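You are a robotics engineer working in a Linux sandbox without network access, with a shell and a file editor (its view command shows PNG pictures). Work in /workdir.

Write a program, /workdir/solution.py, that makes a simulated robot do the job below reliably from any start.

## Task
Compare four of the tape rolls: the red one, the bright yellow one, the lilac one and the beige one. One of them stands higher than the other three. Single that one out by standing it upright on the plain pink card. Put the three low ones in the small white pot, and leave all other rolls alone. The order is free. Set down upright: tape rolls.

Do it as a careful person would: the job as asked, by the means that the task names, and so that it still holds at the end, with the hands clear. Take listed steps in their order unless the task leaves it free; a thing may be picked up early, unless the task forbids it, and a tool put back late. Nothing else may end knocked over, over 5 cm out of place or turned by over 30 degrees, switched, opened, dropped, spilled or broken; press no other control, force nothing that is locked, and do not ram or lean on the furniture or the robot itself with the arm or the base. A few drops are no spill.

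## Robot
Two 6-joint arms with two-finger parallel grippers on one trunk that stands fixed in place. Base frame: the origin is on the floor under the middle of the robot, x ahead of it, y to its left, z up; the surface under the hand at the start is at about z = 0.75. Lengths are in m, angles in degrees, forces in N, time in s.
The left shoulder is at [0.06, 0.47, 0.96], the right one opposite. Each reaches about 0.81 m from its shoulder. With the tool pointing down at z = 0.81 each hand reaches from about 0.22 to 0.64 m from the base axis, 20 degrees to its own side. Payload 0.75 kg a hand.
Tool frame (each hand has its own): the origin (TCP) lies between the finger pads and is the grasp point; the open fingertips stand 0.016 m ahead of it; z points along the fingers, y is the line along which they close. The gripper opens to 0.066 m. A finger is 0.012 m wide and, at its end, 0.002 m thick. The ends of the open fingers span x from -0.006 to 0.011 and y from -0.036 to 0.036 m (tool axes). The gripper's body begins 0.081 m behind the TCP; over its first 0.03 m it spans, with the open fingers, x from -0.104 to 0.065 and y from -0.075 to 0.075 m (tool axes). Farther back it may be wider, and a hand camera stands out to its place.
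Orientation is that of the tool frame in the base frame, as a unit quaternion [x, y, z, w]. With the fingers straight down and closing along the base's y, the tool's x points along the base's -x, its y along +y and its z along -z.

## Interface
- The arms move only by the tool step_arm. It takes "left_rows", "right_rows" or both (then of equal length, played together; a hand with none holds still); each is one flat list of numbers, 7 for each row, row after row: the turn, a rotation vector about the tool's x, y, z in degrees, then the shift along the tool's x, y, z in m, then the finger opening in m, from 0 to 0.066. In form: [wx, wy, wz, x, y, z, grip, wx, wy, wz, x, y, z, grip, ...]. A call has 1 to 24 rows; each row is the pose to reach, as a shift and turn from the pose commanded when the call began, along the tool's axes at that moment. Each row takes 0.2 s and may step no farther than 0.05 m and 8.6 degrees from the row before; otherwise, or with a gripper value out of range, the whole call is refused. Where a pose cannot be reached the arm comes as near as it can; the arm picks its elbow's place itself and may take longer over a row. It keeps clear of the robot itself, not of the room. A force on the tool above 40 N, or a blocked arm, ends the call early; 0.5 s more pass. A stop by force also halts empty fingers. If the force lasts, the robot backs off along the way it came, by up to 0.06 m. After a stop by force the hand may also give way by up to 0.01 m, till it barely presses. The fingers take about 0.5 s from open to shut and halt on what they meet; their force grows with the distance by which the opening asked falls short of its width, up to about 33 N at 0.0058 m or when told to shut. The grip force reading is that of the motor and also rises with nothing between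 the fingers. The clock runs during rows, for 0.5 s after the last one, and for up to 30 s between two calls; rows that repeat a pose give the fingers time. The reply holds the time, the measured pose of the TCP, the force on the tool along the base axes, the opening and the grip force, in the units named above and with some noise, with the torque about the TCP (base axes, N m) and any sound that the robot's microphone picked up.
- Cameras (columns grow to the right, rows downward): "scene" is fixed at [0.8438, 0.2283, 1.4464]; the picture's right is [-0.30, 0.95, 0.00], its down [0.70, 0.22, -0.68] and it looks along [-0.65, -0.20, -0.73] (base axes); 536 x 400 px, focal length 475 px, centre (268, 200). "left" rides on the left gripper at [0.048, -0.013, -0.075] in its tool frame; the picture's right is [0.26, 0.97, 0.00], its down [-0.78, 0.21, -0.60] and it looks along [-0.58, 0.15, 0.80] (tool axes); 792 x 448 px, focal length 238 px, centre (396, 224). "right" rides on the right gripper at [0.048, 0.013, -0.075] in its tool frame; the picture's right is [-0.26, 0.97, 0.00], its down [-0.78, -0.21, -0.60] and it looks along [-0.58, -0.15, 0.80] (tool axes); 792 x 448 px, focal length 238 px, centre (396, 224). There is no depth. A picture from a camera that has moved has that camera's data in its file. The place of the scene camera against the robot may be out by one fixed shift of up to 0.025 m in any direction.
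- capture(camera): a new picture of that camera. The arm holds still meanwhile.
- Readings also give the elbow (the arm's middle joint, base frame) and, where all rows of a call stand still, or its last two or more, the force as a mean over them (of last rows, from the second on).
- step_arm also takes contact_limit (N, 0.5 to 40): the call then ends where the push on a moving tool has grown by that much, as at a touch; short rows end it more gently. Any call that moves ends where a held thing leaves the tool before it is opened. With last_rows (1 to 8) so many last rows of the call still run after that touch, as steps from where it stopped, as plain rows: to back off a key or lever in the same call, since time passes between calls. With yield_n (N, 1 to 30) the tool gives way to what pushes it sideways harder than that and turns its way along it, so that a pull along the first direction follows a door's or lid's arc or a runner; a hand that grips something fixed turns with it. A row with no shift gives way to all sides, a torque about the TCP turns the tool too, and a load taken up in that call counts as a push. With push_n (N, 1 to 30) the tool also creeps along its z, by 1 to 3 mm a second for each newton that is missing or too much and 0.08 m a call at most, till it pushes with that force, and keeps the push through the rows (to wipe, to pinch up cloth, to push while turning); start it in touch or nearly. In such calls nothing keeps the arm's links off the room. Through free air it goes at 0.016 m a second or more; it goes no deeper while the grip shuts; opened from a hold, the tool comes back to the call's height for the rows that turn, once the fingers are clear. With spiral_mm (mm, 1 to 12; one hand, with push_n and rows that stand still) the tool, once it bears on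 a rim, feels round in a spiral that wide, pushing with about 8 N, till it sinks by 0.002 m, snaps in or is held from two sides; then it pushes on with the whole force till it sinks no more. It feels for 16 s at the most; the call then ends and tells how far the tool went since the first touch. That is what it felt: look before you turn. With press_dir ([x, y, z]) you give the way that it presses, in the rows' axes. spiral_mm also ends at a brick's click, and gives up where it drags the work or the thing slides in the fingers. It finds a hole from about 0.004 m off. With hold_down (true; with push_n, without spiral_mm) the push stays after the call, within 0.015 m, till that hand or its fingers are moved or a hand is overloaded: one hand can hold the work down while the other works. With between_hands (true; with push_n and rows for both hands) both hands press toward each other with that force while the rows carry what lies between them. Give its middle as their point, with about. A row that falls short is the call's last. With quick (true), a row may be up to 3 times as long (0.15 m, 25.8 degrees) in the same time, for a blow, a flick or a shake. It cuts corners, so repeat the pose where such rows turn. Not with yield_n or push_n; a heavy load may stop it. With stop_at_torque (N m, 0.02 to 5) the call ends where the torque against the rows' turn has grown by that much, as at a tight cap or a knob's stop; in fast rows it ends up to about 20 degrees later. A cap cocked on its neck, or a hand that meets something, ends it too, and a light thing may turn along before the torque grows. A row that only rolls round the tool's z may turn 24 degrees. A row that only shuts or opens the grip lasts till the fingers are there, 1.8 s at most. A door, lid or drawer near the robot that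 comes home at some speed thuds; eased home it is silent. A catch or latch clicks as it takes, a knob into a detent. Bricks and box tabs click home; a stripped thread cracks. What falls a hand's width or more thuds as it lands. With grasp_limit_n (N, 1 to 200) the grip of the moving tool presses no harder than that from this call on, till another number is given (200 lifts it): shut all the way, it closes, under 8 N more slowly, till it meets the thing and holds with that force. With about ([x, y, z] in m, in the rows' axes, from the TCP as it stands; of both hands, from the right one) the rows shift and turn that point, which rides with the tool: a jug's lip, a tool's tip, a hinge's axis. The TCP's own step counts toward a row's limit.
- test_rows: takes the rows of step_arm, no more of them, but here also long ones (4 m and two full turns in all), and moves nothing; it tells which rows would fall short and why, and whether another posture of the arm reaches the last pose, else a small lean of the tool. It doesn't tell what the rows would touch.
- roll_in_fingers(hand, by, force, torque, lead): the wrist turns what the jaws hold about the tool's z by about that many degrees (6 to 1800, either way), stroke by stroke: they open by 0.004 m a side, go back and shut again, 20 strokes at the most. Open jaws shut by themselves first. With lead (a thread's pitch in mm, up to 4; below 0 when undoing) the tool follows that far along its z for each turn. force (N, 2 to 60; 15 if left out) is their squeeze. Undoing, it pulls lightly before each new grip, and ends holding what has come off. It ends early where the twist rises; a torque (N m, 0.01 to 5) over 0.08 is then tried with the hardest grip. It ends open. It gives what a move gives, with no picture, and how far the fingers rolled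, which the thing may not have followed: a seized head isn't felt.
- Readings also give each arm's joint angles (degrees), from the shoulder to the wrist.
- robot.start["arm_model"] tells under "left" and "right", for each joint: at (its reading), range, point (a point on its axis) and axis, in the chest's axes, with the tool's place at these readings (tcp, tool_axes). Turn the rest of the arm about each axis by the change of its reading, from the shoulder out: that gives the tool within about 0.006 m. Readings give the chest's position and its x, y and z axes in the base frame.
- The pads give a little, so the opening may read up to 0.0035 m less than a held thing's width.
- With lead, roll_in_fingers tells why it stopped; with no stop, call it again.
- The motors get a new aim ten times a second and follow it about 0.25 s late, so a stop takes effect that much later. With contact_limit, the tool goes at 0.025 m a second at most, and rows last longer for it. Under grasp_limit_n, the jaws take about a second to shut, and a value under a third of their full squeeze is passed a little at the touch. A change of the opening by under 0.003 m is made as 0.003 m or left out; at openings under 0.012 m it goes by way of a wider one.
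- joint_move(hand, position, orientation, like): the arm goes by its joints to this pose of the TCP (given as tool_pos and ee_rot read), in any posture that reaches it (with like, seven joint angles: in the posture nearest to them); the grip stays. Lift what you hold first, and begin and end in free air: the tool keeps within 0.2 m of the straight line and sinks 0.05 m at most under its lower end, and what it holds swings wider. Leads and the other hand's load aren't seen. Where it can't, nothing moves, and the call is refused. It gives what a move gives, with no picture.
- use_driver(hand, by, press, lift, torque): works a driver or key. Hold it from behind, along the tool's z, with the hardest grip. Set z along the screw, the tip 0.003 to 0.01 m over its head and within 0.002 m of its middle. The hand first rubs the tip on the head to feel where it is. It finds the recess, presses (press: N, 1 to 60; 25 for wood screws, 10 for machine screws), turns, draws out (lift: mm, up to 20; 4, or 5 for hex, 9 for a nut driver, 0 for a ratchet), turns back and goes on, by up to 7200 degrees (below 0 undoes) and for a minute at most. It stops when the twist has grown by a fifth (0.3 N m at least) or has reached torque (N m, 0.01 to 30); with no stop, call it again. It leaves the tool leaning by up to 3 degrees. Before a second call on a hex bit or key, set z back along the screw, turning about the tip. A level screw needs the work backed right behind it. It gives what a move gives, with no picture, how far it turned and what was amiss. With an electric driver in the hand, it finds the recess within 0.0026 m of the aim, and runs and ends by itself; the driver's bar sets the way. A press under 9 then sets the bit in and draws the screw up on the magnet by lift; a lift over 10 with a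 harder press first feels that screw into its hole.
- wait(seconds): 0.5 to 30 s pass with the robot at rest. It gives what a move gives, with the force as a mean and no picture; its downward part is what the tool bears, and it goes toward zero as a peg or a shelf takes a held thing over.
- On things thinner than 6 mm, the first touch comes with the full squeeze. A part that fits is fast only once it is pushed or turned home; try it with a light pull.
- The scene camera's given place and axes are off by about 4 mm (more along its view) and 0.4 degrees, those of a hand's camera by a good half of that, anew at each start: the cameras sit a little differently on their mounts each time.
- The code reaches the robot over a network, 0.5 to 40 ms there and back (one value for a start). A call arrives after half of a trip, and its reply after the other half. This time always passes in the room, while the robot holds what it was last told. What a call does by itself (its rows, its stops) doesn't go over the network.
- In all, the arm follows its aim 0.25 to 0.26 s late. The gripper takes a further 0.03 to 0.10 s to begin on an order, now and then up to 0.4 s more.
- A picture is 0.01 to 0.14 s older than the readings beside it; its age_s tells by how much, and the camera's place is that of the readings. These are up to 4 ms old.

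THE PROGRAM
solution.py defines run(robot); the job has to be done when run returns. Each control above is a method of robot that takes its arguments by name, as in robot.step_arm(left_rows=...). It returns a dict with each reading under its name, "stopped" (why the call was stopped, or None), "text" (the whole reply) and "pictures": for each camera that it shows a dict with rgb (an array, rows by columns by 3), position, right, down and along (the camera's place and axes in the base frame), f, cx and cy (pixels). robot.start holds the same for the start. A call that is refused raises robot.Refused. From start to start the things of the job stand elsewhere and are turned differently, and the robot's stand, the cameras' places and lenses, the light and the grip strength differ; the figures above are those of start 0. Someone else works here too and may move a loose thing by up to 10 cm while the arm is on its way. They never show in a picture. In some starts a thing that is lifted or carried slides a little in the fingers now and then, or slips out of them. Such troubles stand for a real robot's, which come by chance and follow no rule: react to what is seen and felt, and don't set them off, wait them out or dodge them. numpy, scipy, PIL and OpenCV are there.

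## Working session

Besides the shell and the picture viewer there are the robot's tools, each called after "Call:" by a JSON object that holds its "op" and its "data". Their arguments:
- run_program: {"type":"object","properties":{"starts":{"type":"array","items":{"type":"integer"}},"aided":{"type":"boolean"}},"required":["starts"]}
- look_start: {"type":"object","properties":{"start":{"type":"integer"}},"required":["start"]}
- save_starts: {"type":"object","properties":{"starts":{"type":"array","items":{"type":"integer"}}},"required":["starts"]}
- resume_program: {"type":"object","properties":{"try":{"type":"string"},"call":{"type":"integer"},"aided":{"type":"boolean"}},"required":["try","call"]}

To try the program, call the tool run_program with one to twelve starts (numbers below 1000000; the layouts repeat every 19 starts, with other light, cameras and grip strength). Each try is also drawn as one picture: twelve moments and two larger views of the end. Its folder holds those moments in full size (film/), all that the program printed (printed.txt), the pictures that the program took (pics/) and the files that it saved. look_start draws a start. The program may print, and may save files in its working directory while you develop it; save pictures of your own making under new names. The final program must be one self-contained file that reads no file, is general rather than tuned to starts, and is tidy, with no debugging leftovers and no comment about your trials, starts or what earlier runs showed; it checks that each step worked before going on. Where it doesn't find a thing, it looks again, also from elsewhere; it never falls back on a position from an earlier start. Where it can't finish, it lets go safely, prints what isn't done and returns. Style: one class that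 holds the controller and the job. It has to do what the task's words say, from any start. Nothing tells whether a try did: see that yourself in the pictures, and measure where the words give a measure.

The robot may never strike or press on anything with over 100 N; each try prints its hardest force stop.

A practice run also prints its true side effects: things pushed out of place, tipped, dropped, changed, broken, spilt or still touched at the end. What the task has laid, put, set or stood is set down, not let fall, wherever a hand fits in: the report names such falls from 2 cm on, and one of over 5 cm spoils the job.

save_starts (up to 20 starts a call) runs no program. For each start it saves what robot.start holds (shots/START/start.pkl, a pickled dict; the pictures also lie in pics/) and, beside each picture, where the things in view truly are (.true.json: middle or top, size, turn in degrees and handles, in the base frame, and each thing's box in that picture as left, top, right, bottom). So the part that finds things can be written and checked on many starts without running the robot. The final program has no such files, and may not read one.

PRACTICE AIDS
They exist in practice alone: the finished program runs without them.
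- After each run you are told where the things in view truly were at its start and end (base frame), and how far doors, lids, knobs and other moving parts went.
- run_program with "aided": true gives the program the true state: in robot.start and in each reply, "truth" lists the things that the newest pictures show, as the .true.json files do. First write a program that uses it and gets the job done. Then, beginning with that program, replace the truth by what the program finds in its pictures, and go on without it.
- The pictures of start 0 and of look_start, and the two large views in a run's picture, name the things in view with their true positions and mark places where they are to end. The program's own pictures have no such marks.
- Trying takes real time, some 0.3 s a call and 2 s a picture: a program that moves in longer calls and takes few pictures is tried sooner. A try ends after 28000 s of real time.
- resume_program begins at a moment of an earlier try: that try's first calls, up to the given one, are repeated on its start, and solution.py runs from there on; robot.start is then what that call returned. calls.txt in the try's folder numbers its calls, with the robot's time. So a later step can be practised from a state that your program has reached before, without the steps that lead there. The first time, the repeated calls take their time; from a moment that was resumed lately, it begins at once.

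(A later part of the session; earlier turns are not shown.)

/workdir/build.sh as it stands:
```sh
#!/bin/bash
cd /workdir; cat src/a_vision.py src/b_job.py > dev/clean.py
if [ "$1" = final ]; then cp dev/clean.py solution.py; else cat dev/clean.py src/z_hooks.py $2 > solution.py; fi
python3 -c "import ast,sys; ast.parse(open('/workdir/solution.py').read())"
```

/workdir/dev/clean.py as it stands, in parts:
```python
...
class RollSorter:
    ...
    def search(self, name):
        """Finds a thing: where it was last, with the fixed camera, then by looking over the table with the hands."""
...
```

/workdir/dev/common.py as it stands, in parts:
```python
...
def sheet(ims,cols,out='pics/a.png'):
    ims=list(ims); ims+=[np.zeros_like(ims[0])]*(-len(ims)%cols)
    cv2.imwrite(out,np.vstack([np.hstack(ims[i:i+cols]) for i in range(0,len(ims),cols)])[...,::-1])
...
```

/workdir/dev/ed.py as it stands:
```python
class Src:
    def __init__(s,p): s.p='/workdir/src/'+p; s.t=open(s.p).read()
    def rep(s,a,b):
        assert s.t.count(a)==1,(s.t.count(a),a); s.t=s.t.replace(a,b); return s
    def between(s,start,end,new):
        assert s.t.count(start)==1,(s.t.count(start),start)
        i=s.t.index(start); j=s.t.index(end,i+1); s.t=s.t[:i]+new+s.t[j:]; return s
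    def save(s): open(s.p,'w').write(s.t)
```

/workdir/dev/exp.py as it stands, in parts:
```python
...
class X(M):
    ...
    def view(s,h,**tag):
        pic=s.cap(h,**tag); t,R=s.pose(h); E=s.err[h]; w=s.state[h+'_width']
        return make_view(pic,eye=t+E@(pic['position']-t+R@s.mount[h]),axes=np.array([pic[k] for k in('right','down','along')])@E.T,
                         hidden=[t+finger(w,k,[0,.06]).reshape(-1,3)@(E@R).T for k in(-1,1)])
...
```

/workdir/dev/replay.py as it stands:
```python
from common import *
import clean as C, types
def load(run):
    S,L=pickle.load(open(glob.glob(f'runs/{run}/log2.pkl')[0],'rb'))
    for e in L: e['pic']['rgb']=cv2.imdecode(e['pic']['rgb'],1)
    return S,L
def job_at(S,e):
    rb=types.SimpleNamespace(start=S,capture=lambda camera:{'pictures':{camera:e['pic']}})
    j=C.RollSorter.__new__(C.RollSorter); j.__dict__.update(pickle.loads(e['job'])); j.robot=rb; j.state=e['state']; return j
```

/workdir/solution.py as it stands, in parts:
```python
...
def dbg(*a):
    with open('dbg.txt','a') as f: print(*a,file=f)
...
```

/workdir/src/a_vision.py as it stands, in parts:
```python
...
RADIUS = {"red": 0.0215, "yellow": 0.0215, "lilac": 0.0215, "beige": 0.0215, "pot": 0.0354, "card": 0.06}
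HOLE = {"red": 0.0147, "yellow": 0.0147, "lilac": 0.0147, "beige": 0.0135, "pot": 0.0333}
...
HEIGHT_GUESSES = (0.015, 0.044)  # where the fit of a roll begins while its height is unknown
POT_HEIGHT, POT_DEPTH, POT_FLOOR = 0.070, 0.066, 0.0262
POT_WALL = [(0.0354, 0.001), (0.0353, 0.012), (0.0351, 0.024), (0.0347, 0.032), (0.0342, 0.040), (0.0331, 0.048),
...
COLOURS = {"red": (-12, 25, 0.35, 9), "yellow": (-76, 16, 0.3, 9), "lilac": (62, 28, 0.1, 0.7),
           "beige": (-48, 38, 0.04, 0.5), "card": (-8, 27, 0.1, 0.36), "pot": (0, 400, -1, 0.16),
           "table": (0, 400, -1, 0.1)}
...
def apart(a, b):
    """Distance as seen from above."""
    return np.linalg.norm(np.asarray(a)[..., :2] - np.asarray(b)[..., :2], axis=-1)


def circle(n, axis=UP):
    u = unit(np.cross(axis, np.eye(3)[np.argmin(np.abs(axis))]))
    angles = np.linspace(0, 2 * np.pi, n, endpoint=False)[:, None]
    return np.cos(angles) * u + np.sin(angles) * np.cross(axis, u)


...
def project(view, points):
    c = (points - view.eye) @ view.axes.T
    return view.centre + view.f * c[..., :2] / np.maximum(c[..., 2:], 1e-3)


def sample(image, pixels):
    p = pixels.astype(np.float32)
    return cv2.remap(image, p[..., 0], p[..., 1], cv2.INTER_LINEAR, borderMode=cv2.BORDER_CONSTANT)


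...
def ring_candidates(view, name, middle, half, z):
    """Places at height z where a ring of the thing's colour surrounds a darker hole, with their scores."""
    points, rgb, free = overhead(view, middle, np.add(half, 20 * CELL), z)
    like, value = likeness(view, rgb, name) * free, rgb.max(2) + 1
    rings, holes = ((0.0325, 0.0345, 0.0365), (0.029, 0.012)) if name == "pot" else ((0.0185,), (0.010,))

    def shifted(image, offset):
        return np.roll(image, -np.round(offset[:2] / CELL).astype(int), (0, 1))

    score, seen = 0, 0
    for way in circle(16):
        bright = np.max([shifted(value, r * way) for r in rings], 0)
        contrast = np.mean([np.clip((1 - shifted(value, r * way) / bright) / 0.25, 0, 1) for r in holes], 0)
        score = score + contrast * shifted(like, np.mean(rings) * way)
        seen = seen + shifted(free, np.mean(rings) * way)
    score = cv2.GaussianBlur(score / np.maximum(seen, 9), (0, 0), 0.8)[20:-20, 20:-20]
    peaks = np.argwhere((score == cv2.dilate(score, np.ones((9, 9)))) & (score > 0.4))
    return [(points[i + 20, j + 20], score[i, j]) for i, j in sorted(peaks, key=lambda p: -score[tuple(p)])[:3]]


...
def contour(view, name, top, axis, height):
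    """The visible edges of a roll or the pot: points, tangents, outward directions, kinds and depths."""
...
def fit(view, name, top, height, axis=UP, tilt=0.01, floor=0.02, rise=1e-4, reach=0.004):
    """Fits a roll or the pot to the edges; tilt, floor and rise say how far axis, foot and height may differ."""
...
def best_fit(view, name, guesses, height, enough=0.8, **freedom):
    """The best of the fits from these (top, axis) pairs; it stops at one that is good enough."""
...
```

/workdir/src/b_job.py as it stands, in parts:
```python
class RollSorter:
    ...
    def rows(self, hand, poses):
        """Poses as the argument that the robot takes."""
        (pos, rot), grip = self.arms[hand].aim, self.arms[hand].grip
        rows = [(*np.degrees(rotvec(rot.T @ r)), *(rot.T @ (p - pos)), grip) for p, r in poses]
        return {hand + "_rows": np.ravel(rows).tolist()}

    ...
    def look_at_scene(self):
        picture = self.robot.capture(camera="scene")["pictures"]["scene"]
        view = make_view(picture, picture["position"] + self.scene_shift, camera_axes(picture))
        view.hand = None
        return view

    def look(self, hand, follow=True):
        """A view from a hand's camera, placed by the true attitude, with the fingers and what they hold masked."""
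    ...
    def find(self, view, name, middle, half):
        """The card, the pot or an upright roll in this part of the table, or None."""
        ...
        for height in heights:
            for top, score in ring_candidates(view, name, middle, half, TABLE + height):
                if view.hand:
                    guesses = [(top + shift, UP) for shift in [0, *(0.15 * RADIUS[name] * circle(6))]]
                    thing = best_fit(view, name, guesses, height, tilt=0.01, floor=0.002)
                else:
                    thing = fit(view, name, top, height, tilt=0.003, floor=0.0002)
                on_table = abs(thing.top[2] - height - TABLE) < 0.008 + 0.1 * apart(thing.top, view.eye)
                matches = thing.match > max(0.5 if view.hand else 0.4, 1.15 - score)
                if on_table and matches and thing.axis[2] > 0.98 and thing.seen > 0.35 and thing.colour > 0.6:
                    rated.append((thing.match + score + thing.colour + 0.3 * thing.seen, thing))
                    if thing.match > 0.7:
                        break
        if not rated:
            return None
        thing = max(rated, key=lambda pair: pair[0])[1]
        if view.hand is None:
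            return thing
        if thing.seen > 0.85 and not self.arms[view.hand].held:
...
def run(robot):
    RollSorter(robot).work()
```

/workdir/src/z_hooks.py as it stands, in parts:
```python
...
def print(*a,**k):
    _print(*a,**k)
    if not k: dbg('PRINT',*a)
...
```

```bash
cd /workdir && cat > dev/c2.py <<'EOF'
from replay import *
import sys, multiprocessing as mp, os
def one(run):
    try: S,L=load(run)
    except Exception as ex: return []
    out=[]
    for i,e in enumerate(L):
        if e['cam']=='scene': continue
        try:
            j=job_at(S,e)
            if not hasattr(j,'bare'): return []
            v=j.look(e['cam'],follow=False)
        except Exception as ex: return out
        for n,t0 in j.things.items():
            if n=='card': continue
            if C.apart(t0.top,v.eye)>0.2: continue
            h=j.heights.get(n,t0.height)
            t=C.best_fit(v,n,[(t0.top+s,C.UP) for s in [0,*(0.007*C.circle(4))]],h,enough=0.7,tilt=0.01,floor=0.003)
            if t.match<0.68 or t.seen<0.7: continue
            px=C.project(v,t.top+(0.6*C.RADIUS[n]+0.4*C.HOLE[n])*C.circle(32))[None]; ok=C.sample(v.free,px)[0]>0.99; rgb=C.sample(v.rgb,px)[0][ok]
            log=np.log(rgb/v.level+0.03); ch=log[:,0]-log[:,1]+1j*(log[:,2]-log[:,1]); m=np.median(ch.real)+1j*np.median(ch.imag)
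            out.append((run,i,e['cam'],n,np.angle(m,deg=True),abs(m),t.colour,t.match))
    return out
if __name__=='__main__':
    runs=sorted(os.path.basename(os.path.dirname(p)) for p in glob.glob('runs/0*/log2.pkl') if p[5:8]>='018')
    with mp.Pool() as P: R=sum(P.map(one,runs),[])
    pickle.dump(R,open('dev/colours.pkl','wb'))
    print(len(runs),'runs',len(R))
    for n in ('red','yellow','lilac','beige','pot'):
        a=np.array([r[4:] for r in R if r[3]==n]); q=[0,1,5,50,95,99,100]
        print(n,len(a),'hue',np.percentile(a[:,0],q).round(),'sat',np.percentile(a[:,1],q).round(2),'col',np.percentile(a[:,2],[0,1,5]).round(2),C.COLOURS[n])
    for r in sorted(R,key=lambda r:r[6])[:14]: print(r[:4],np.round(r[4:],2))
EOF
nproc; time OMP_NUM_THREADS=1 OPENBLAS_NUM_THREADS=1 python3 dev/c2.py
```

```text
2
36 runs 1294
red 205 hue [-12. -12. -11.  -8.  -6.  -5.  -5.] sat [0.84 0.87 0.95 1.12 1.18 1.21 1.22] col [1. 1. 1.] (-12, 25, 0.35, 9)
yellow 246 hue [-81. -81. -80. -79. -76. -75. -74.] sat [0.81 0.91 1.   1.38 1.62 1.69 1.72] col [1. 1. 1.] (-76, 16, 0.3, 9)
lilac 211 hue [60. 62. 63. 65. 69. 70. 71.] sat [0.28 0.31 0.35 0.39 0.41 0.42 0.43] col [1. 1. 1.] (62, 28, 0.1, 0.7)
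beige 319 hue [-85. -63. -51. -41. -30. -20. -16.] sat [0.06 0.07 0.08 0.11 0.15 0.17 0.18] col [0.56 0.84 0.97] (-48, 38, 0.04, 0.5)
pot 313 hue [ 74.  80.  88. 102. 140. 153. 174.] sat [0.01 0.02 0.03 0.05 0.1  0.15 0.16] col [0.46 0.63 1.  ] (0, 400, -1, 0.16)
('022_start1013', 18, 'right', 'pot') [152.29   0.16   0.46   0.77]
('022_start1013', 20, 'right', 'pot') [149.91   0.15   0.56   0.8 ]
('022_start1014', 39, 'left', 'beige') [-85.25   0.09   0.56   0.97]
('022_start1013', 9, 'right', 'pot') [152.54   0.15   0.63   0.78]
('022_start1013', 22, 'right', 'pot') [149.31   0.15   0.63   0.8 ]
('020_start766', 24, 'right', 'pot') [148.29   0.15   0.65   0.82]
('022_start1014', 42, 'left', 'beige') [-81.15   0.08   0.67   0.97]
('022_start1013', 48, 'right', 'pot') [149.42   0.15   0.67   0.85]
('020_start322', 23, 'right', 'beige') [-15.53   0.07   0.69   0.88]
('022_start1013', 34, 'right', 'pot') [150.59   0.15   0.73   0.76]
('020_start766', 15, 'right', 'pot') [145.85   0.15   0.74   0.87]
('020_start322', 14, 'right', 'beige') [-16.98   0.07   0.84   0.88]
('020_start544', 7, 'left', 'beige') [-80.49   0.06   0.86   0.98]
('019_start32', 40, 'left', 'beige') [-18.97   0.08   0.86   0.97]
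real	3m6.769s
user	5m32.606s
sys	0m4.437s
```

```bash
cd /workdir && cat > dev/c3.py <<'EOF'
from replay import *
S,L=load('022_start1013')
tiles=[]
for i in (18,20):
    e=L[i]; j=job_at(S,e); v=j.look(e['cam'])
    top=j.things['pot'].top
    c=C.ring_candidates(v,'pot',top[:2],0.13,C.TABLE+C.POT_HEIGHT)
    print(i,e['name'],top.round(3))
    for p,s in c:
        t=C.best_fit(v,'pot',[(p+s_,C.UP) for s_ in [0,*(0.15*C.RADIUS['pot']*C.circle(6))]],C.POT_HEIGHT,tilt=0.01,floor=0.002)
        print('  cand',p.round(3),round(float(s),2),t.top.round(3),'match %.2f col %.2f seen %.2f'%(t.match,t.colour,t.seen))
    t=C.best_fit(v,'pot',[(top+s_,C.UP) for s_ in [0,*(0.15*C.RADIUS['pot']*C.circle(6))]],C.POT_HEIGHT,tilt=0.01,floor=0.002)
    print('  prior',t.top.round(3),'match %.2f col %.2f seen %.2f'%(t.match,t.colour,t.seen))
    im=e['pic']['rgb'].copy()
    for p in C.project(v,C.contour(v,'pot',t.top,t.axis,t.height)[0]): cv2.circle(im,tuple(p.round().astype(int).tolist()),0,(0,255,0))
    c0=C.project(v,t.top).astype(int); x0=int(np.clip(c0[0]-130,0,792-260)); y0=int(np.clip(c0[1]-110,0,448-220))
    tiles.append(cv2.resize(im[y0:y0+220,x0:x0+260],(520,440)))
tiles.append(cv2.resize(L[4]['pic']['rgb'],(590,440)))
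cv2.imwrite('pics/a.png',np.hstack(tiles)[...,::-1])
EOF
python3 dev/c3.py
```

```text
18 search inspect view_from_above [ 0.54 -0.09  0.82]
  cand [ 0.53 -0.09  0.82] 0.56 [ 0.53 -0.08  0.82] match 0.27 col 0.67 seen 1.00
  cand [ 0.54 -0.08  0.82] 0.55 [ 0.54 -0.09  0.82] match 0.75 col 0.46 seen 1.00
  cand [0.54 0.   0.82] 0.54 [ 0.54 -0.    0.82] match 0.10 col 0.95 seen 0.70
  prior [ 0.54 -0.09  0.82] match 0.77 col 0.46 seen 1.00
20 search inspect view_from_above [ 0.55 -0.09  0.82]
  cand [ 0.54 -0.08  0.82] 0.63 [ 0.54 -0.09  0.82] match 0.80 col 0.56 seen 1.00
  cand [ 0.53 -0.09  0.82] 0.63 [ 0.53 -0.09  0.82] match 0.21 col 0.72 seen 1.00
  cand [0.55 0.   0.82] 0.53 [ 0.55 -0.01  0.82] match 0.10 col 0.98 seen 0.71
  prior [ 0.54 -0.09  0.82] match 0.80 col 0.56 seen 1.00
```

View /workdir/pics/a.png

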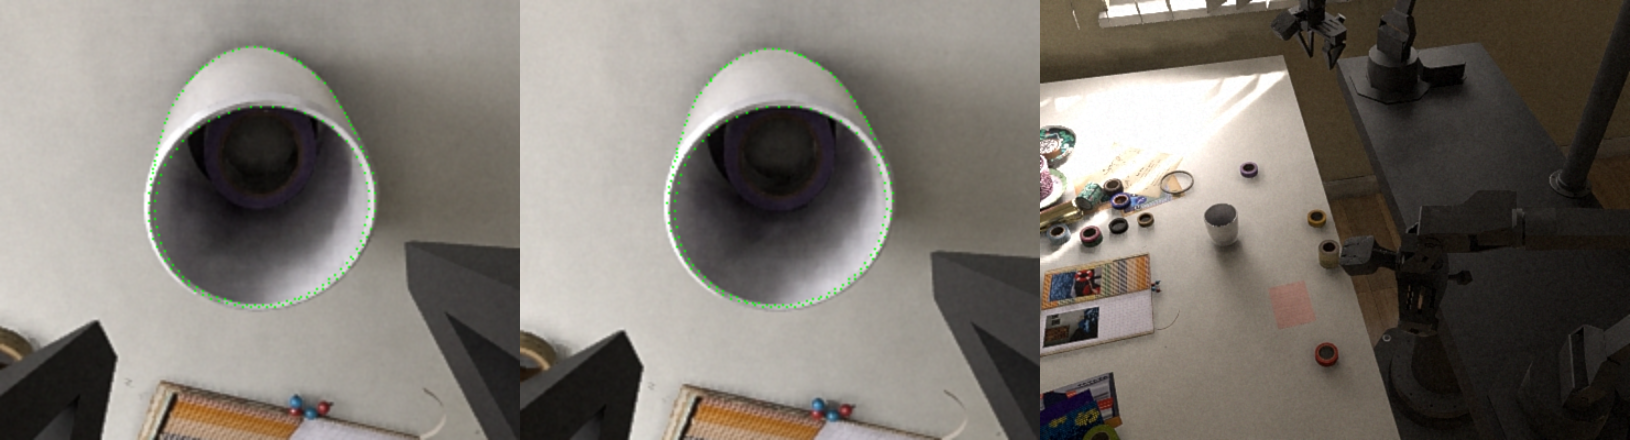

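```bash
cd /workdir && cat dev/common.py | head -30; cat > dev/c4.py <<'EOF'
from replay import *
S,L=load('022_start1013')
for i in (0,4):
    e=L[i]; j=job_at(S,e); v=j.look_at_scene()
    top=np.array([0.337,-0.093,0.765])
    c=C.ring_candidates(v,'yellow',*C.AREA,0.765)
    print(i,'level',v.level,[(p.round(3),round(float(s),2)) for p,s in c])
    for p,s in c+[(top,0)]:
        t=C.fit(v,'yellow',p,0.015,tilt=0.003,floor=0.0002)
        px=C.project(v,t.top+0.0188*C.circle(32))[None]; rgb=C.sample(v.rgb,px)[0]
        log=np.log(rgb/v.level+0.03); ch=log[:,0]-log[:,1]+1j*(log[:,2]-log[:,1])
        print('  ',t.top.round(3),'match %.2f col %.2f'%(t.match,t.colour),np.median(rgb,0).round(),'hue',np.percentile(np.angle(ch,deg=True),[10,50,90]).round(),'sat',np.percentile(abs(ch),[10,50,90]).round(3))
EOF
python3 dev/c4.py; grep -h -A6 "PIC 0 scene" runs/0[12][0-9]_start*/dbg.txt | grep None | awk '{print $2}' | sort | uniq -c; ls runs/0[12][0-9]_start*/dbg.txt | wc -l
```

```text
import pickle,numpy as np,cv2,sys,json,glob
sys.path.insert(0,'/workdir/dev')
np.set_printoptions(linewidth=220,suppress=True,precision=2)
NAMES={'beige':'wide map tape roll','card':'pink journalling card','pot':'small white pot','red':'spare red tape roll','lilac':'spare lilac tape roll','yellow':'spare mustard tape roll'}
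from scipy.spatial.transform import Rotation
def toolpose(e,h=None):
    h=h or e['cam']; s=e['state']
    return np.array(s[h+'_tool_pos']),Rotation.from_quat(s[h+'_ee_rot']).as_matrix(),s[h+'_width']
def crop(V,view,rgb,r,size=260,half=None):
    pts,found,good=r.dbg[:3]; px=V.project(view,pts); c=(px.max(0)+px.min(0))/2; half=half or max(16,np.ptp(px,axis=0).max()*.62)
    k=size/2/half; Mx=np.array([[k,0,size/2-k*c[0]],[0,k,size/2-k*c[1]]])
    im=cv2.warpAffine(rgb,Mx,(size,size),flags=cv2.INTER_CUBIC)
    for p,g in zip(px,good):
        q=(Mx@np.r_[p,1]*16).round().astype(int); cv2.circle(im,tuple(q),12,(0,255,0) if g else (255,0,255),-1,cv2.LINE_AA,4)
    return im
def sheet(ims,cols,out='pics/a.png'):
    ims=list(ims); ims+=[np.zeros_like(ims[0])]*(-len(ims)%cols)
    cv2.imwrite(out,np.vstack([np.hstack(ims[i:i+cols]) for i in range(0,len(ims),cols)])[...,::-1])
def calib(V,L):
    out={}
    for h in ('left','right'):
        S=[]
        for e in L:
            if e['cam']==h and e['state'][h+'_width']>.06:
                t,R,w=toolpose(e); p=e['pic']; v=V.make_view(p); v.eye=R.T@(p['position']-t); v.axes=v.axes@R
                s,q=V.mount_error(v,w)
                if q>.7: S.append(s)
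        if S: out[h]=np.median(S,0); out[h+'sd']=np.std(S,0)
    return out
def handview(V,e,cal):
0 level 126.04817962646484 [(array([ 0.33, -0.09,  0.77]), 0.54)]
   [ 0.33 -0.09  0.77] match 0.58 col 0.58 [113.  97.  70.] hue [-72. -64. -57.] sat [0.17 0.35 0.61]
   [ 0.33 -0.09  0.77] match 0.58 col 0.58 [113.  97.  70.] hue [-72. -64. -57.] sat [0.17 0.35 0.61]
4 level 125.50618743896484 [(array([ 0.34, -0.09,  0.77]), 0.56)]
   [ 0.33 -0.09  0.77] match 0.57 col 0.56 [110.  94.  69.] hue [-71. -64. -56.] sat [0.19 0.35 0.61]
   [ 0.33 -0.09  0.77] match 0.57 col 0.55 [110.  94.  69.] hue [-71. -64. -56.] sat [0.19 0.35 0.61]
      3 beige
      7 lilac
      6 yellow
63
```

```bash
cd /workdir && cat > dev/e_final2.py <<'EOF'
from ed import Src
Src('a_vision.py').rep('"beige": (-48, 38, 0.04, 0.5)','"beige": (-48, 52, 0.03, 0.5)').rep('"pot": (0, 400, -1, 0.16)','"pot": (0, 400, -1, 0.25)').save()
Src('b_job.py').rep('''                matches = thing.match > max(0.5 if view.hand else 0.4, 1.15 - score)
                if on_table and matches and thing.axis[2] > 0.98 and thing.seen > 0.35 and thing.colour > 0.6:
''','''                least = 0.5 if view.hand else 0.4  # what the fixed camera finds is checked from close by
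                matches = thing.match > max(least, 1.15 - score) and thing.colour > least
                if on_table and matches and thing.axis[2] > 0.98 and thing.seen > 0.35:
''').save()
EOF
python3 dev/e_final2.py && ./build.sh dev && cat > dev/c5.py <<'EOF'
from replay import *
import multiprocessing as mp, os, copy
NEW=dict(C.COLOURS); OLD=dict(NEW,beige=(-48,38,0.04,0.5),pot=(0,400,-1,0.16))
def one(run):
    S,L=load(run); out=[]
    for i,e in enumerate(L):
        if e['cam']!='scene' and i%3!=hash(run[-1:])%3 and not (run[4:] in ('start1013','start1014')): continue
        j=job_at(S,e)
        if not hasattr(j,'bare'): return []
        if e['cam']=='scene': v=j.look_at_scene()
        else: v=j.look(e['cam'],follow=False)
        for n in ('beige','pot'):
            res=[]
            for col in (OLD,NEW):
                C.COLOURS.update(col); j2=job_at(S,e)
                t=j2.find(copy.deepcopy(v),n,*C.AREA); res.append(None if t is None else t.top)
            out.append((run,i,e['cam'],n,res[0],res[1],j.things[n].top if n in j.things else None))
    return out
if __name__=='__main__':
    runs=sorted(os.path.basename(os.path.dirname(p)) for p in glob.glob('runs/0*/log2.pkl') if p[5:8]>='020')
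    with mp.Pool() as P: R=sum(P.map(one,runs,1),[])
    pickle.dump(R,open('dev/c5.pkl','wb'))
    for n in ('beige','pot'):
        r=[x for x in R if x[3]==n]
        print(n,len(r),'old',sum(x[4] is not None for x in r),'new',sum(x[5] is not None for x in r))
    for x in R:
        a,b,k=x[4:]
        if (a is None)!=(b is None) or (a is not None and C.apart(a,b)>0.003) or (b is not None and k is not None and C.apart(b,k)>0.03):
            print(x[:4],*[None if p is None else (p[:2]*1000).round().astype(int).tolist() for p in x[4:]])
EOF
time PYTHONHASHSEED=1 OMP_NUM_THREADS=1 OPENBLAS_NUM_THREADS=1 python3 dev/c5.py
```

```text
beige 503 old 193 new 195
pot 503 old 273 new 275
('020_start100', 14, 'right', 'beige') [382, 3] [378, 18] [382, 0]
('020_start100', 26, 'left', 'pot') None [625, -21] [497, -159]
('020_start211', 35, 'right', 'pot') [611, 107] [611, 107] [401, 20]
('020_start211', 44, 'left', 'pot') [638, -345] [638, -344] [402, 20]
('020_start655', 14, 'right', 'beige') None [389, 87] [387, 87]
('020_start877', 1, 'right', 'pot') [560, 2] [560, 2] [530, -31]
('020_start877', 19, 'right', 'beige') [319, 102] None [336, 99]
('021_start1007', 46, 'left', 'pot') [634, -243] [634, -243] [471, 49]
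('021_start1007', 49, 'left', 'pot') [471, 54] None [471, 49]
('021_start1008', 1, 'right', 'beige') [649, -307] [649, -307] [247, -40]
('021_start1008', 1, 'right', 'pot') [532, 227] [532, 227] [419, 3]
('021_start1008', 19, 'right', 'beige') [280, 23] [280, 23] [254, -56]
('021_start1008', 34, 'left', 'beige') [272, 27] [272, 27] [254, -56]
('021_start1008', 37, 'left', 'pot') [597, -285] [598, -285] [419, -3]
('021_start1009', 35, 'left', 'pot') [579, -281] [579, -281] [402, 18]
('021_start1010', 2, 'right', 'pot') [538, -18] [538, -18] [506, -10]
('021_start1011', 35, 'right', 'beige') [315, 60] None [311, 63]
('022_start1013', 1, 'right', 'pot') [546, -93] None [539, -86]
('022_start1013', 12, 'right', 'beige') [640, -272] [640, -272] [336, 31]
('022_start1013', 18, 'right', 'pot') None [543, -87] [544, -88]
('022_start1014', 2, 'right', 'beige') [701, -251] [701, -251] [340, 65]
('022_start1014', 3, 'right', 'pot') [359, -51] [358, -51] [360, -21]
('022_start1014', 13, 'right', 'pot') None [354, -47] [354, -47]
('022_start1014', 26, 'left', 'pot') [632, 61] [632, 61] [359, -44]
('022_start1014', 35, 'right', 'beige') [386, 21] [386, 21] [339, 42]
('022_start1015', 2, 'right', 'pot') [610, -119] None [465, -156]
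('022_start1017', 16, 'left', 'beige') None [659, -260] [217, 63]
('022_start1018', 25, 'left', 'pot') None [661, -199] [472, -86]
('022_start1020', 32, 'right', 'beige') None [640, -27] [382, 44]
('022_start1020', 38, 'left', 'pot') [509, 58] [496, 57] [478, 57]
('022_start1024', 1, 'right', 'beige') None [621, -311] [340, 86]
('022_start1024', 1, 'right', 'pot') None [613, -291] [477, -121]
real	7m3.173s
user	13m43.246s
sys	0m9.664s
```

```bash
cd /workdir && cat > dev/c6.py <<'EOF'
from replay import *
import copy
R=pickle.load(open('dev/c5.pkl','rb'))
bad=[x for x in R if x[5] is not None and x[6] is not None and (C.apart(x[5],x[6])>0.1 or x[:2] in(('020_start100',14),('022_start1020',38),('020_start877',1)))]
tiles=[]; cache={}
for run,i,cam,n,a,b,k in bad:
    if run not in cache: cache={run:load(run)}
    S,L=cache[run]; e=L[i]; j=job_at(S,e); v=j.look(cam,follow=False); t=j.find(v,n,*C.AREA)
    print(len(tiles),run[4:],i,n,t.top.round(3),'h %.3f match %.2f col %.2f seen %.2f dist %.2f'%(t.height,t.match,t.colour,t.seen,C.apart(t.top,v.eye)))
    px=C.project(v,C.contour(v,n,t.top,t.axis,t.height)[0]); c=(px.max(0)+px.min(0))/2; half=max(16,np.ptp(px,axis=0).max()*.8); kk=90/half
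    M=np.array([[kk,0,90-kk*c[0]],[0,kk,90-kk*c[1]]]); im=cv2.warpAffine(e['pic']['rgb'],M,(180,180),flags=cv2.INTER_CUBIC)
    for p in px[::2]: cv2.circle(im,tuple((M@np.r_[p,1]).round().astype(int).tolist()),0,(0,255,0))
    cv2.putText(im,'%d %s'%(len(tiles),n),(2,14),0,0.5,(255,0,0),1); tiles.append(im)
sheet(tiles,7)
EOF
python3 dev/c6.py
```

```text
0 start100 14 beige [0.38 0.02 0.78] h 0.045 match 0.49 col 0.81 seen 0.68 dist 0.22
1 start100 26 pot [ 0.62 -0.02  0.82] h 0.070 match 0.51 col 1.00 seen 1.00 dist 0.40
2 start211 35 pot [0.61 0.11 0.82] h 0.070 match 0.50 col 1.00 seen 0.73 dist 0.41
3 start211 44 pot [ 0.64 -0.34  0.81] h 0.070 match 0.47 col 1.00 seen 0.44 dist 0.55
4 start877 1 pot [0.56 0.   0.82] h 0.070 match 0.57 col 1.00 seen 1.00 dist 0.43
5 start1007 46 pot [ 0.63 -0.24  0.82] h 0.070 match 0.58 col 1.00 seen 0.47 dist 0.50
6 start1008 1 beige [ 0.65 -0.31  0.8 ] h 0.044 match 0.66 col 0.71 seen 0.52 dist 0.50
7 start1008 1 pot [0.53 0.23 0.82] h 0.070 match 0.56 col 0.92 seen 0.80 dist 0.71
8 start1008 37 pot [ 0.6  -0.28  0.82] h 0.070 match 0.57 col 1.00 seen 0.50 dist 0.51
9 start1009 35 pot [ 0.58 -0.28  0.82] h 0.070 match 0.58 col 1.00 seen 0.52 dist 0.47
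10 start1013 12 beige [ 0.64 -0.27  0.8 ] h 0.044 match 0.60 col 0.65 seen 0.53 dist 0.25
11 start1014 2 beige [ 0.7  -0.25  0.74] h 0.015 match 0.67 col 1.00 seen 0.74 dist 0.45
12 start1014 26 pot [0.63 0.06 0.82] h 0.070 match 0.61 col 1.00 seen 0.56 dist 0.40
13 start1017 16 beige [ 0.66 -0.26  0.79] h 0.044 match 0.59 col 0.92 seen 1.00 dist 0.49
14 start1018 25 pot [ 0.66 -0.2   0.81] h 0.070 match 0.53 col 0.87 seen 0.48 dist 0.51
15 start1020 32 beige [ 0.64 -0.03  0.79] h 0.045 match 0.51 col 0.96 seen 0.41 dist 0.34
16 start1020 38 beige [0.38 0.05 0.8 ] h 0.045 match 1.00 col 1.00 seen 0.75 dist 0.12
17 start1020 38 pot [0.5  0.06 0.82] h 0.070 match 0.72 col 1.00 seen 0.49 dist 0.23
18 start1024 1 beige [ 0.62 -0.31  0.76] h 0.015 match 0.53 col 0.99 seen 1.00 dist 0.46
19 start1024 1 pot [ 0.61 -0.29  0.83] h 0.070 match 0.54 col 0.91 seen 1.00 dist 0.46
```

View /workdir/pics/a.png

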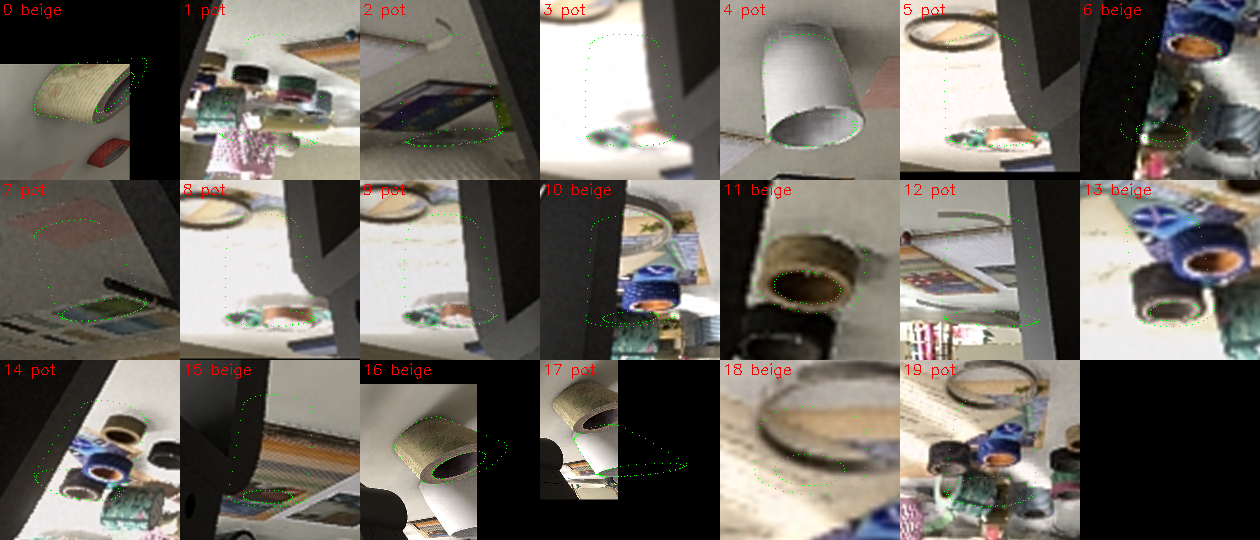

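```bash
cd /workdir && cat > dev/e_final3.py <<'EOF'
from ed import Src
Src('a_vision.py').rep('''    score = cv2.GaussianBlur(score / np.maximum(seen, 9), (0, 0), 0.8)[20:-20, 20:-20]
''','''    steep = apart(points, view.eye) < 1.7 * (view.eye[2] - z)  # at a grazing angle any clutter looks like a ring
    score = (cv2.GaussianBlur(score / np.maximum(seen, 9), (0, 0), 0.8) * steep)[20:-20, 20:-20]
''').save()
EOF
python3 dev/e_final3.py && ./build.sh dev && cp dev/c5.pkl dev/c5_before.pkl && sed -i 's/for col in (OLD,NEW):/for col in (NEW,):/; s/out.append((run,i,e\[.cam.\],n,res\[0\],res\[1\]/out.append((run,i,e["cam"],n,res[0],res[0]/' dev/c5.py && PYTHONHASHSEED=1 OMP_NUM_THREADS=1 OPENBLAS_NUM_THREADS=1 python3 dev/c5.py && python3 - <<'EOF'
import sys; sys.path.insert(0,'dev')
from replay import *
A=pickle.load(open('dev/c5_before.pkl','rb')); B=pickle.load(open('dev/c5.pkl','rb'))
lost=[(a[:4]) for a,b in zip(A,B) if a[4] is not None and b[5] is None and a[6] is not None and C.apart(a[4],a[6])<0.06]
cache={}; rows=[]
for run,i,cam,n in lost:
    if run not in cache: cache={run:load(run)}
    S,L=cache[run]; e=L[i]; j=job_at(S,e); top=j.things[n].top; eye=e['pic']['position']
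    rows.append((round(float(C.apart(top,eye)/(eye[2]-top[2])),2),run[4:],i,n,e['name'].split()[0]))
print(len(rows),sorted(rows)[:10])
EOF
```

```text
beige 503 old 155 new 155
pot 503 old 210 new 210
('021_start1008', 19, 'right', 'beige') [280, 23] [280, 23] [254, -56]
('021_start1008', 34, 'left', 'beige') [272, 27] [272, 27] [254, -56]
('022_start1014', 3, 'right', 'pot') [358, -51] [358, -51] [360, -21]
('022_start1014', 35, 'right', 'beige') [386, 21] [386, 21] [339, 42]
92 [(1.49, 'start1011', 35, 'beige', 'deliver'), (1.7, 'start655', 50, 'pot', 'close_in'), (1.77, 'start1018', 43, 'pot', 'close_in'), (1.78, 'start1007', 49, 'pot', 'deliver'), (1.78, 'start1010', 44, 'pot', 'close_in'), (1.79, 'start544', 43, 'pot', 'close_in'), (1.81, 'start1019', 2, 'beige', 'compare'), (1.82, 'start1015', 2, 'beige', 'compare'), (1.84, 'start1017', 7, 'pot', 'close_in'), (1.86, 'start1007', 1, 'beige', 'compare')]
```

```bash
cd /workdir && ./build.sh final && cmp solution.py dev/clean.py && wc -l solution.py && awk 'length>120' solution.py | wc -l && python3 - <<'EOF'
import ast,re
src=open('solution.py').read(); t=ast.parse(src)
defs=[n.name for n in ast.walk(t) if isinstance(n,(ast.FunctionDef,ast.ClassDef))]
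consts=[x.id for n in t.body if isinstance(n,ast.Assign) for tg in n.targets for x in ast.walk(tg) if isinstance(x,ast.Name)]
imports=[(a.asname or a.name) for n in t.body if isinstance(n,(ast.Import,ast.ImportFrom)) for a in n.names]
print('used once only:',[d for d in defs+consts+imports if len(re.findall(r'\b'+d+r'\b',src))<2])
for f in ast.walk(t):
    if isinstance(f,ast.FunctionDef):
        st={n.id for n in ast.walk(f) if isinstance(n,ast.Name) and isinstance(n.ctx,ast.Store)}|{a.arg for a in f.args.args}
        ld={n.id for n in ast.walk(f) if isinstance(n,ast.Name) and isinstance(n.ctx,ast.Load)}
        u=st-ld-{'_','self'}
        if u: print('unused in',f.name,u)
print([l for l in src.split('\n') if re.search(r'open\(|truth|dbg|pickle|trial|earlier|sleep',l)])
EOF
grep -n "#" solution.py | cut -c1-150; sed -n '/def find(self/,/def view_from_above/p;/def recover/,$p' solution.py
```

```text
1013 solution.py
0
used once only: ['__init__', 'POT_FLOOR']
[]
14:AREA = (0.41, 0.0), (0.25, 0.42)  # middle and half size of the table's part that is searched
18:# Shapes. Walls are (radius, depth under the top); the tint is the colour direction in which a thing's edges show.
23:HEIGHT_GUESSES = (0.015, 0.044)  # where the fit of a roll begins while its height is unknown
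30:# Hue, its tolerance, least and greatest saturation, in log ratios of red and of blue to green.
35:# The hand, in its tool frame.
187:    steep = apart(points, view.eye) < 1.7 * (view.eye[2] - z)  # at a grazing angle any clutter looks like a ring
341:    CLEAR = TABLE + POT_HEIGHT + 0.03  # what the hand carries passes over everything at this height
343:    BANKS = np.radians([0, 5, 10, 15])  # tipped sideways, the fingers go deeper into the pot
344:    EASY_LEAN = np.radians(18.5)  # beyond this a roll is passed to the other hand by way of the table
351:        self.side = 1  # which of a roll's two walls is preferred
352:        self.bare = np.full(grid(*AREA, TABLE).shape[:2], 0.5)  # the belief that nothing lies on a cell of the table
357:    # ----- arms -----
436:                arm.aim, arm.eagerness = self.pose(hand), 1.0  # a stop changes how the joints sag
466:            self.state = self.robot.wait(seconds=0.5)  # a stretched arm takes longer to settle
509:    # ----- choosing hands and attitudes -----
550:        tips = [0] if spare else [0, 3, 6, 9]  # where the reach runs short, the roll may tip a little
586:    # ----- seeing -----
658:                least = 0.5 if view.hand else 0.4  # what the fixed camera finds is checked from close by
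686:        aside = 0.045 * arm.held.side if arm.held else 0.0  # so that the held roll does not cover the place
770:    # ----- handling rolls -----
945:    # ----- the job -----
    def find(self, view, name, middle, half):
        """The card, the pot or an upright roll in this part of the table, or None."""
        if name == "card":
            return find_card(view, middle, half, [outline(t) for t in self.things.values() if t.height > 0])
        heights = [POT_HEIGHT] if name == "pot" else [self.heights[name]] if name in self.heights else HEIGHT_GUESSES
        rated = []
        for height in heights:
            for top, score in ring_candidates(view, name, middle, half, TABLE + height):
                if view.hand:
                    guesses = [(top + shift, UP) for shift in [0, *(0.15 * RADIUS[name] * circle(6))]]
                    thing = best_fit(view, name, guesses, height, tilt=0.01, floor=0.002)
                else:
                    thing = fit(view, name, top, height, tilt=0.003, floor=0.0002)
                on_table = abs(thing.top[2] - height - TABLE) < 0.008 + 0.1 * apart(thing.top, view.eye)
                least = 0.5 if view.hand else 0.4  # what the fixed camera finds is checked from close by
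                matches = thing.match > max(least, 1.15 - score) and thing.colour > least
                if on_table and matches and thing.axis[2] > 0.98 and thing.seen > 0.35:
                    rated.append((thing.match + score + thing.colour + 0.3 * thing.seen, thing))
                    if thing.match > 0.7:
                        break
        if not rated:
            return None
        thing = max(rated, key=lambda pair: pair[0])[1]
        if view.hand is None:
            return thing
        if thing.seen > 0.85 and not self.arms[view.hand].held:
            leaning = fit(view, name, thing.top, thing.height, tilt=0.08, reach=0.003)
            if leaning.match > max(0.7, thing.match - 0.05):
                thing = leaning
                self.level_view(view, thing)
        return fit(view, name, thing.top, thing.height, reach=0.003)

    def track(self, view, name):
        """Finds a thing again near where it was, and notes where it is now."""
        thing = self.find(view, name, self.things[name].top[:2], 0.13)
        if thing:
            self.things[name] = thing
        return thing

    def view_from_above(self, hand, place, back=0.0, swing=0.0, level=0.03):
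    def recover(self, name, goal):
        """After a failed step: draws back, and finds the roll and its goal anew."""
        for hand, arm in self.arms.items():
            if not arm.parked and (arm.held is None or self.width(hand) < 0.002):
                self.let_go(hand, LOOSE if arm.held else min(arm.grip + LOOSE, OPEN))
        self.search(goal)
        if any(arm.held and arm.held.name == name for arm in self.arms.values()):
            return
        if name in self.things or goal != "pot" or not self.lies_in_pot(name):
            self.search(name)

    # ----- the job -----

    def persist(self, subject, tries, step):
        """Repeats a step, which is told the number of the attempt, till it has worked; gives its result or None."""
        for attempt in range(tries):
            try:
                return step(attempt)
            except self.troubles as trouble:
                print(f"Trouble with {subject}: {trouble}.")
        return None

    def compare(self, attempt):
        """Finds everything, measures the four rolls from close by and names the tall one."""
        for hand in self.arms:
            self.park(hand)
        self.things, self.heights = {}, {}
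        scene = self.look_at_scene()
        sighted = {name: thing for name in ROLLS + ("pot", "card") if (thing := self.find(scene, name, *AREA))}
        self.things.update(sighted)
        for name in sorted(ROLLS, key=lambda n: sighted[n].top[1] if n in sighted else 1, reverse=attempt == 1):
            self.measure_height(name)
        shifts = [(self.things[name].top - sighted[name].top) * [1, 1, 0] for name in ROLLS if name in sighted]
        self.scene_shift += np.median(shifts, 0) if shifts else 0
        for name in ("card", "pot"):
            self.search(name)
        order = sorted(ROLLS, key=self.heights.get)
        print("Heights in mm:", ", ".join(f"{name} {1000 * self.heights[name]:.0f}" for name in order))
        if self.heights[order[-1]] - self.heights[order[-2]] < 0.005:
            raise RuntimeError("no roll stands clearly higher than the others")
        return order[-1]

    def bring(self, name, goal, attempt):
        """Brings a roll to its goal and sees that it is there."""
        self.side = -1 if attempt % 3 == 2 else 1
        if attempt or not {name, goal} <= self.things.keys():
            self.recover(name, goal)
        if name not in self.potted:
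            self.deliver(name, goal)
        if goal == "card" and not self.stands_on_card(name):
            raise RuntimeError(f"the {name} roll is not seen standing on the card")
        return True

    def withdraw(self):
        """Sets down what is still held and takes the hands away."""
        for hand, arm in self.arms.items():
            for step in [self.put_aside] * 3 + [self.lay_back]:
                if arm.held:
                    with suppress(*self.troubles):
                        step(hand)
        for hand in list(self.arms) * 2:
            with suppress(*self.troubles):
                self.park(hand)

    def work(self):
        """Compares the rolls, pots the low ones, the nearest first, and stands the tall one on the card."""
        tall = self.persist("the comparison", 3, self.compare)
        if tall is None:
            print("Not done: the rolls are not compared, and none was moved.")
        else:
            shoulder = self.arms[self.nearest_hand(self.things["pot"].top)].shoulder
            for name in sorted(ROLLS, key=lambda n: (n == tall, apart(self.things[n].top, shoulder))):
                goal = "card" if name == tall else "pot"
                if not self.persist(f"the {name} roll", 7, partial(self.bring, name, goal)):
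                    print(f"Not done: the {name} roll has not reached the {goal}.")
        self.withdraw()


def run(robot):
    RollSorter(robot).work()
```

```bash
cd /workdir && python3 - <<'EOF'
import sys; sys.path.insert(0,'dev')
from ed import Src
Src('a_vision.py').rep('POT_HEIGHT, POT_DEPTH, POT_FLOOR = 0.070, 0.066, 0.0262','POT_HEIGHT, POT_DEPTH = 0.070, 0.066').save()
import pickle,glob,re,numpy as np
rows=[]
for d in sorted(glob.glob('runs/0*')):
    if d[5:8]<'018': continue
    S,L=pickle.load(open(d+'/log2.pkl','rb')); i=None
    for l in open(d+'/dbg.txt'):
        m=re.match(r'\s+PIC (\d+)',l)
        if m: i=int(m[1])
        m=re.match(r'\s+find (\w+) \[([^\]]+)\]',l)
        if m and m[1]!='card':
            top=np.array(m[2].split(),float); eye=np.array(L[i]['pic']['position'])
            rows.append((round(float(np.linalg.norm((top-eye)[:2])/(eye[2]-top[2])),2),d[5:],i,m[1],L[i]['name']))
rows.sort(reverse=True); print(len(rows)); [print(r) for r in rows[:8]]
EOF
./build.sh final && md5sum solution.py && cp solution.py dev/final_v1.py
```

```text
1515
(2.15, '022_start1013', 21, 'pot', 'lies_in_pot search view_from_above')
(1.76, '021_start1012', 0, 'pot', 'work persist compare')
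(1.67, '021_start1012', 0, 'lilac', 'work persist compare')
(1.51, '018_start20', 9, 'lilac', 'deliver pick close_in')
(1.43, '019_start26', 43, 'red', 'deliver pick close_in')
(1.35, '022_start1019', 0, 'lilac', 'work persist compare')
(1.32, '021_start1012', 0, 'beige', 'work persist compare')
(1.29, '021_start1012', 0, 'yellow', 'work persist compare')
f38eac3312097850e5f24a68817d8525  solution.py
```

```bash
cd /workdir && python3 - <<'EOF'
import sys; sys.path.insert(0,'dev')
from ed import Src
Src('a_vision.py').rep('''    steep = apart(points, view.eye) < 1.7 * (view.eye[2] - z)  # at a grazing angle any clutter looks like a ring
    score = (cv2.GaussianBlur(score / np.maximum(seen, 9), (0, 0), 0.8) * steep)[20:-20, 20:-20]
''','''    score = cv2.GaussianBlur(score / np.maximum(seen, 9), (0, 0), 0.8)
    if view.hand:
        score *= apart(points, view.eye) < 1.7 * (view.eye[2] - z)  # at a grazing angle, clutter looks like rings
    score = score[20:-20, 20:-20]
''').save()
EOF
./build.sh final && awk 'length>120' solution.py | wc -l && md5sum solution.py && cp solution.py dev/final_v1.py && python3 - <<'EOF'
import sys; sys.path.insert(0,'dev')
from replay import *
S,L=load('021_start1012')
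for i in (0,1):
    e=L[i]; j=job_at(S,e); v=j.look_at_scene() if e['cam']=='scene' else j.look(e['cam'])
    print(e['cam'],{n:(lambda t: None if t is None else t.top.round(3).tolist())(j.find(v,n,*C.AREA)) for n in C.ROLLS+('pot','card')})
print([n%19 for n in (2014,30515,47011,58203,123456,250007,314159,480021,555555,690013,777001,999983)])
EOF
```

```text
0
d2833c74079902e7b19467354843d1c3  solution.py
scene {'red': [0.377, 0.198, 0.765], 'yellow': [0.331, -0.081, 0.765], 'lilac': [0.423, -0.281, 0.765], 'beige': [0.379, 0.002, 0.794], 'pot': [0.495, -0.152, 0.82], 'card': [0.468, 0.148, 0.75]}
right {'red': None, 'yellow': None, 'lilac': [0.422, -0.29, 0.762], 'beige': None, 'pot': None, 'card': None}
[0, 1, 5, 6, 13, 5, 13, 5, 14, 9, 15, 13]
```

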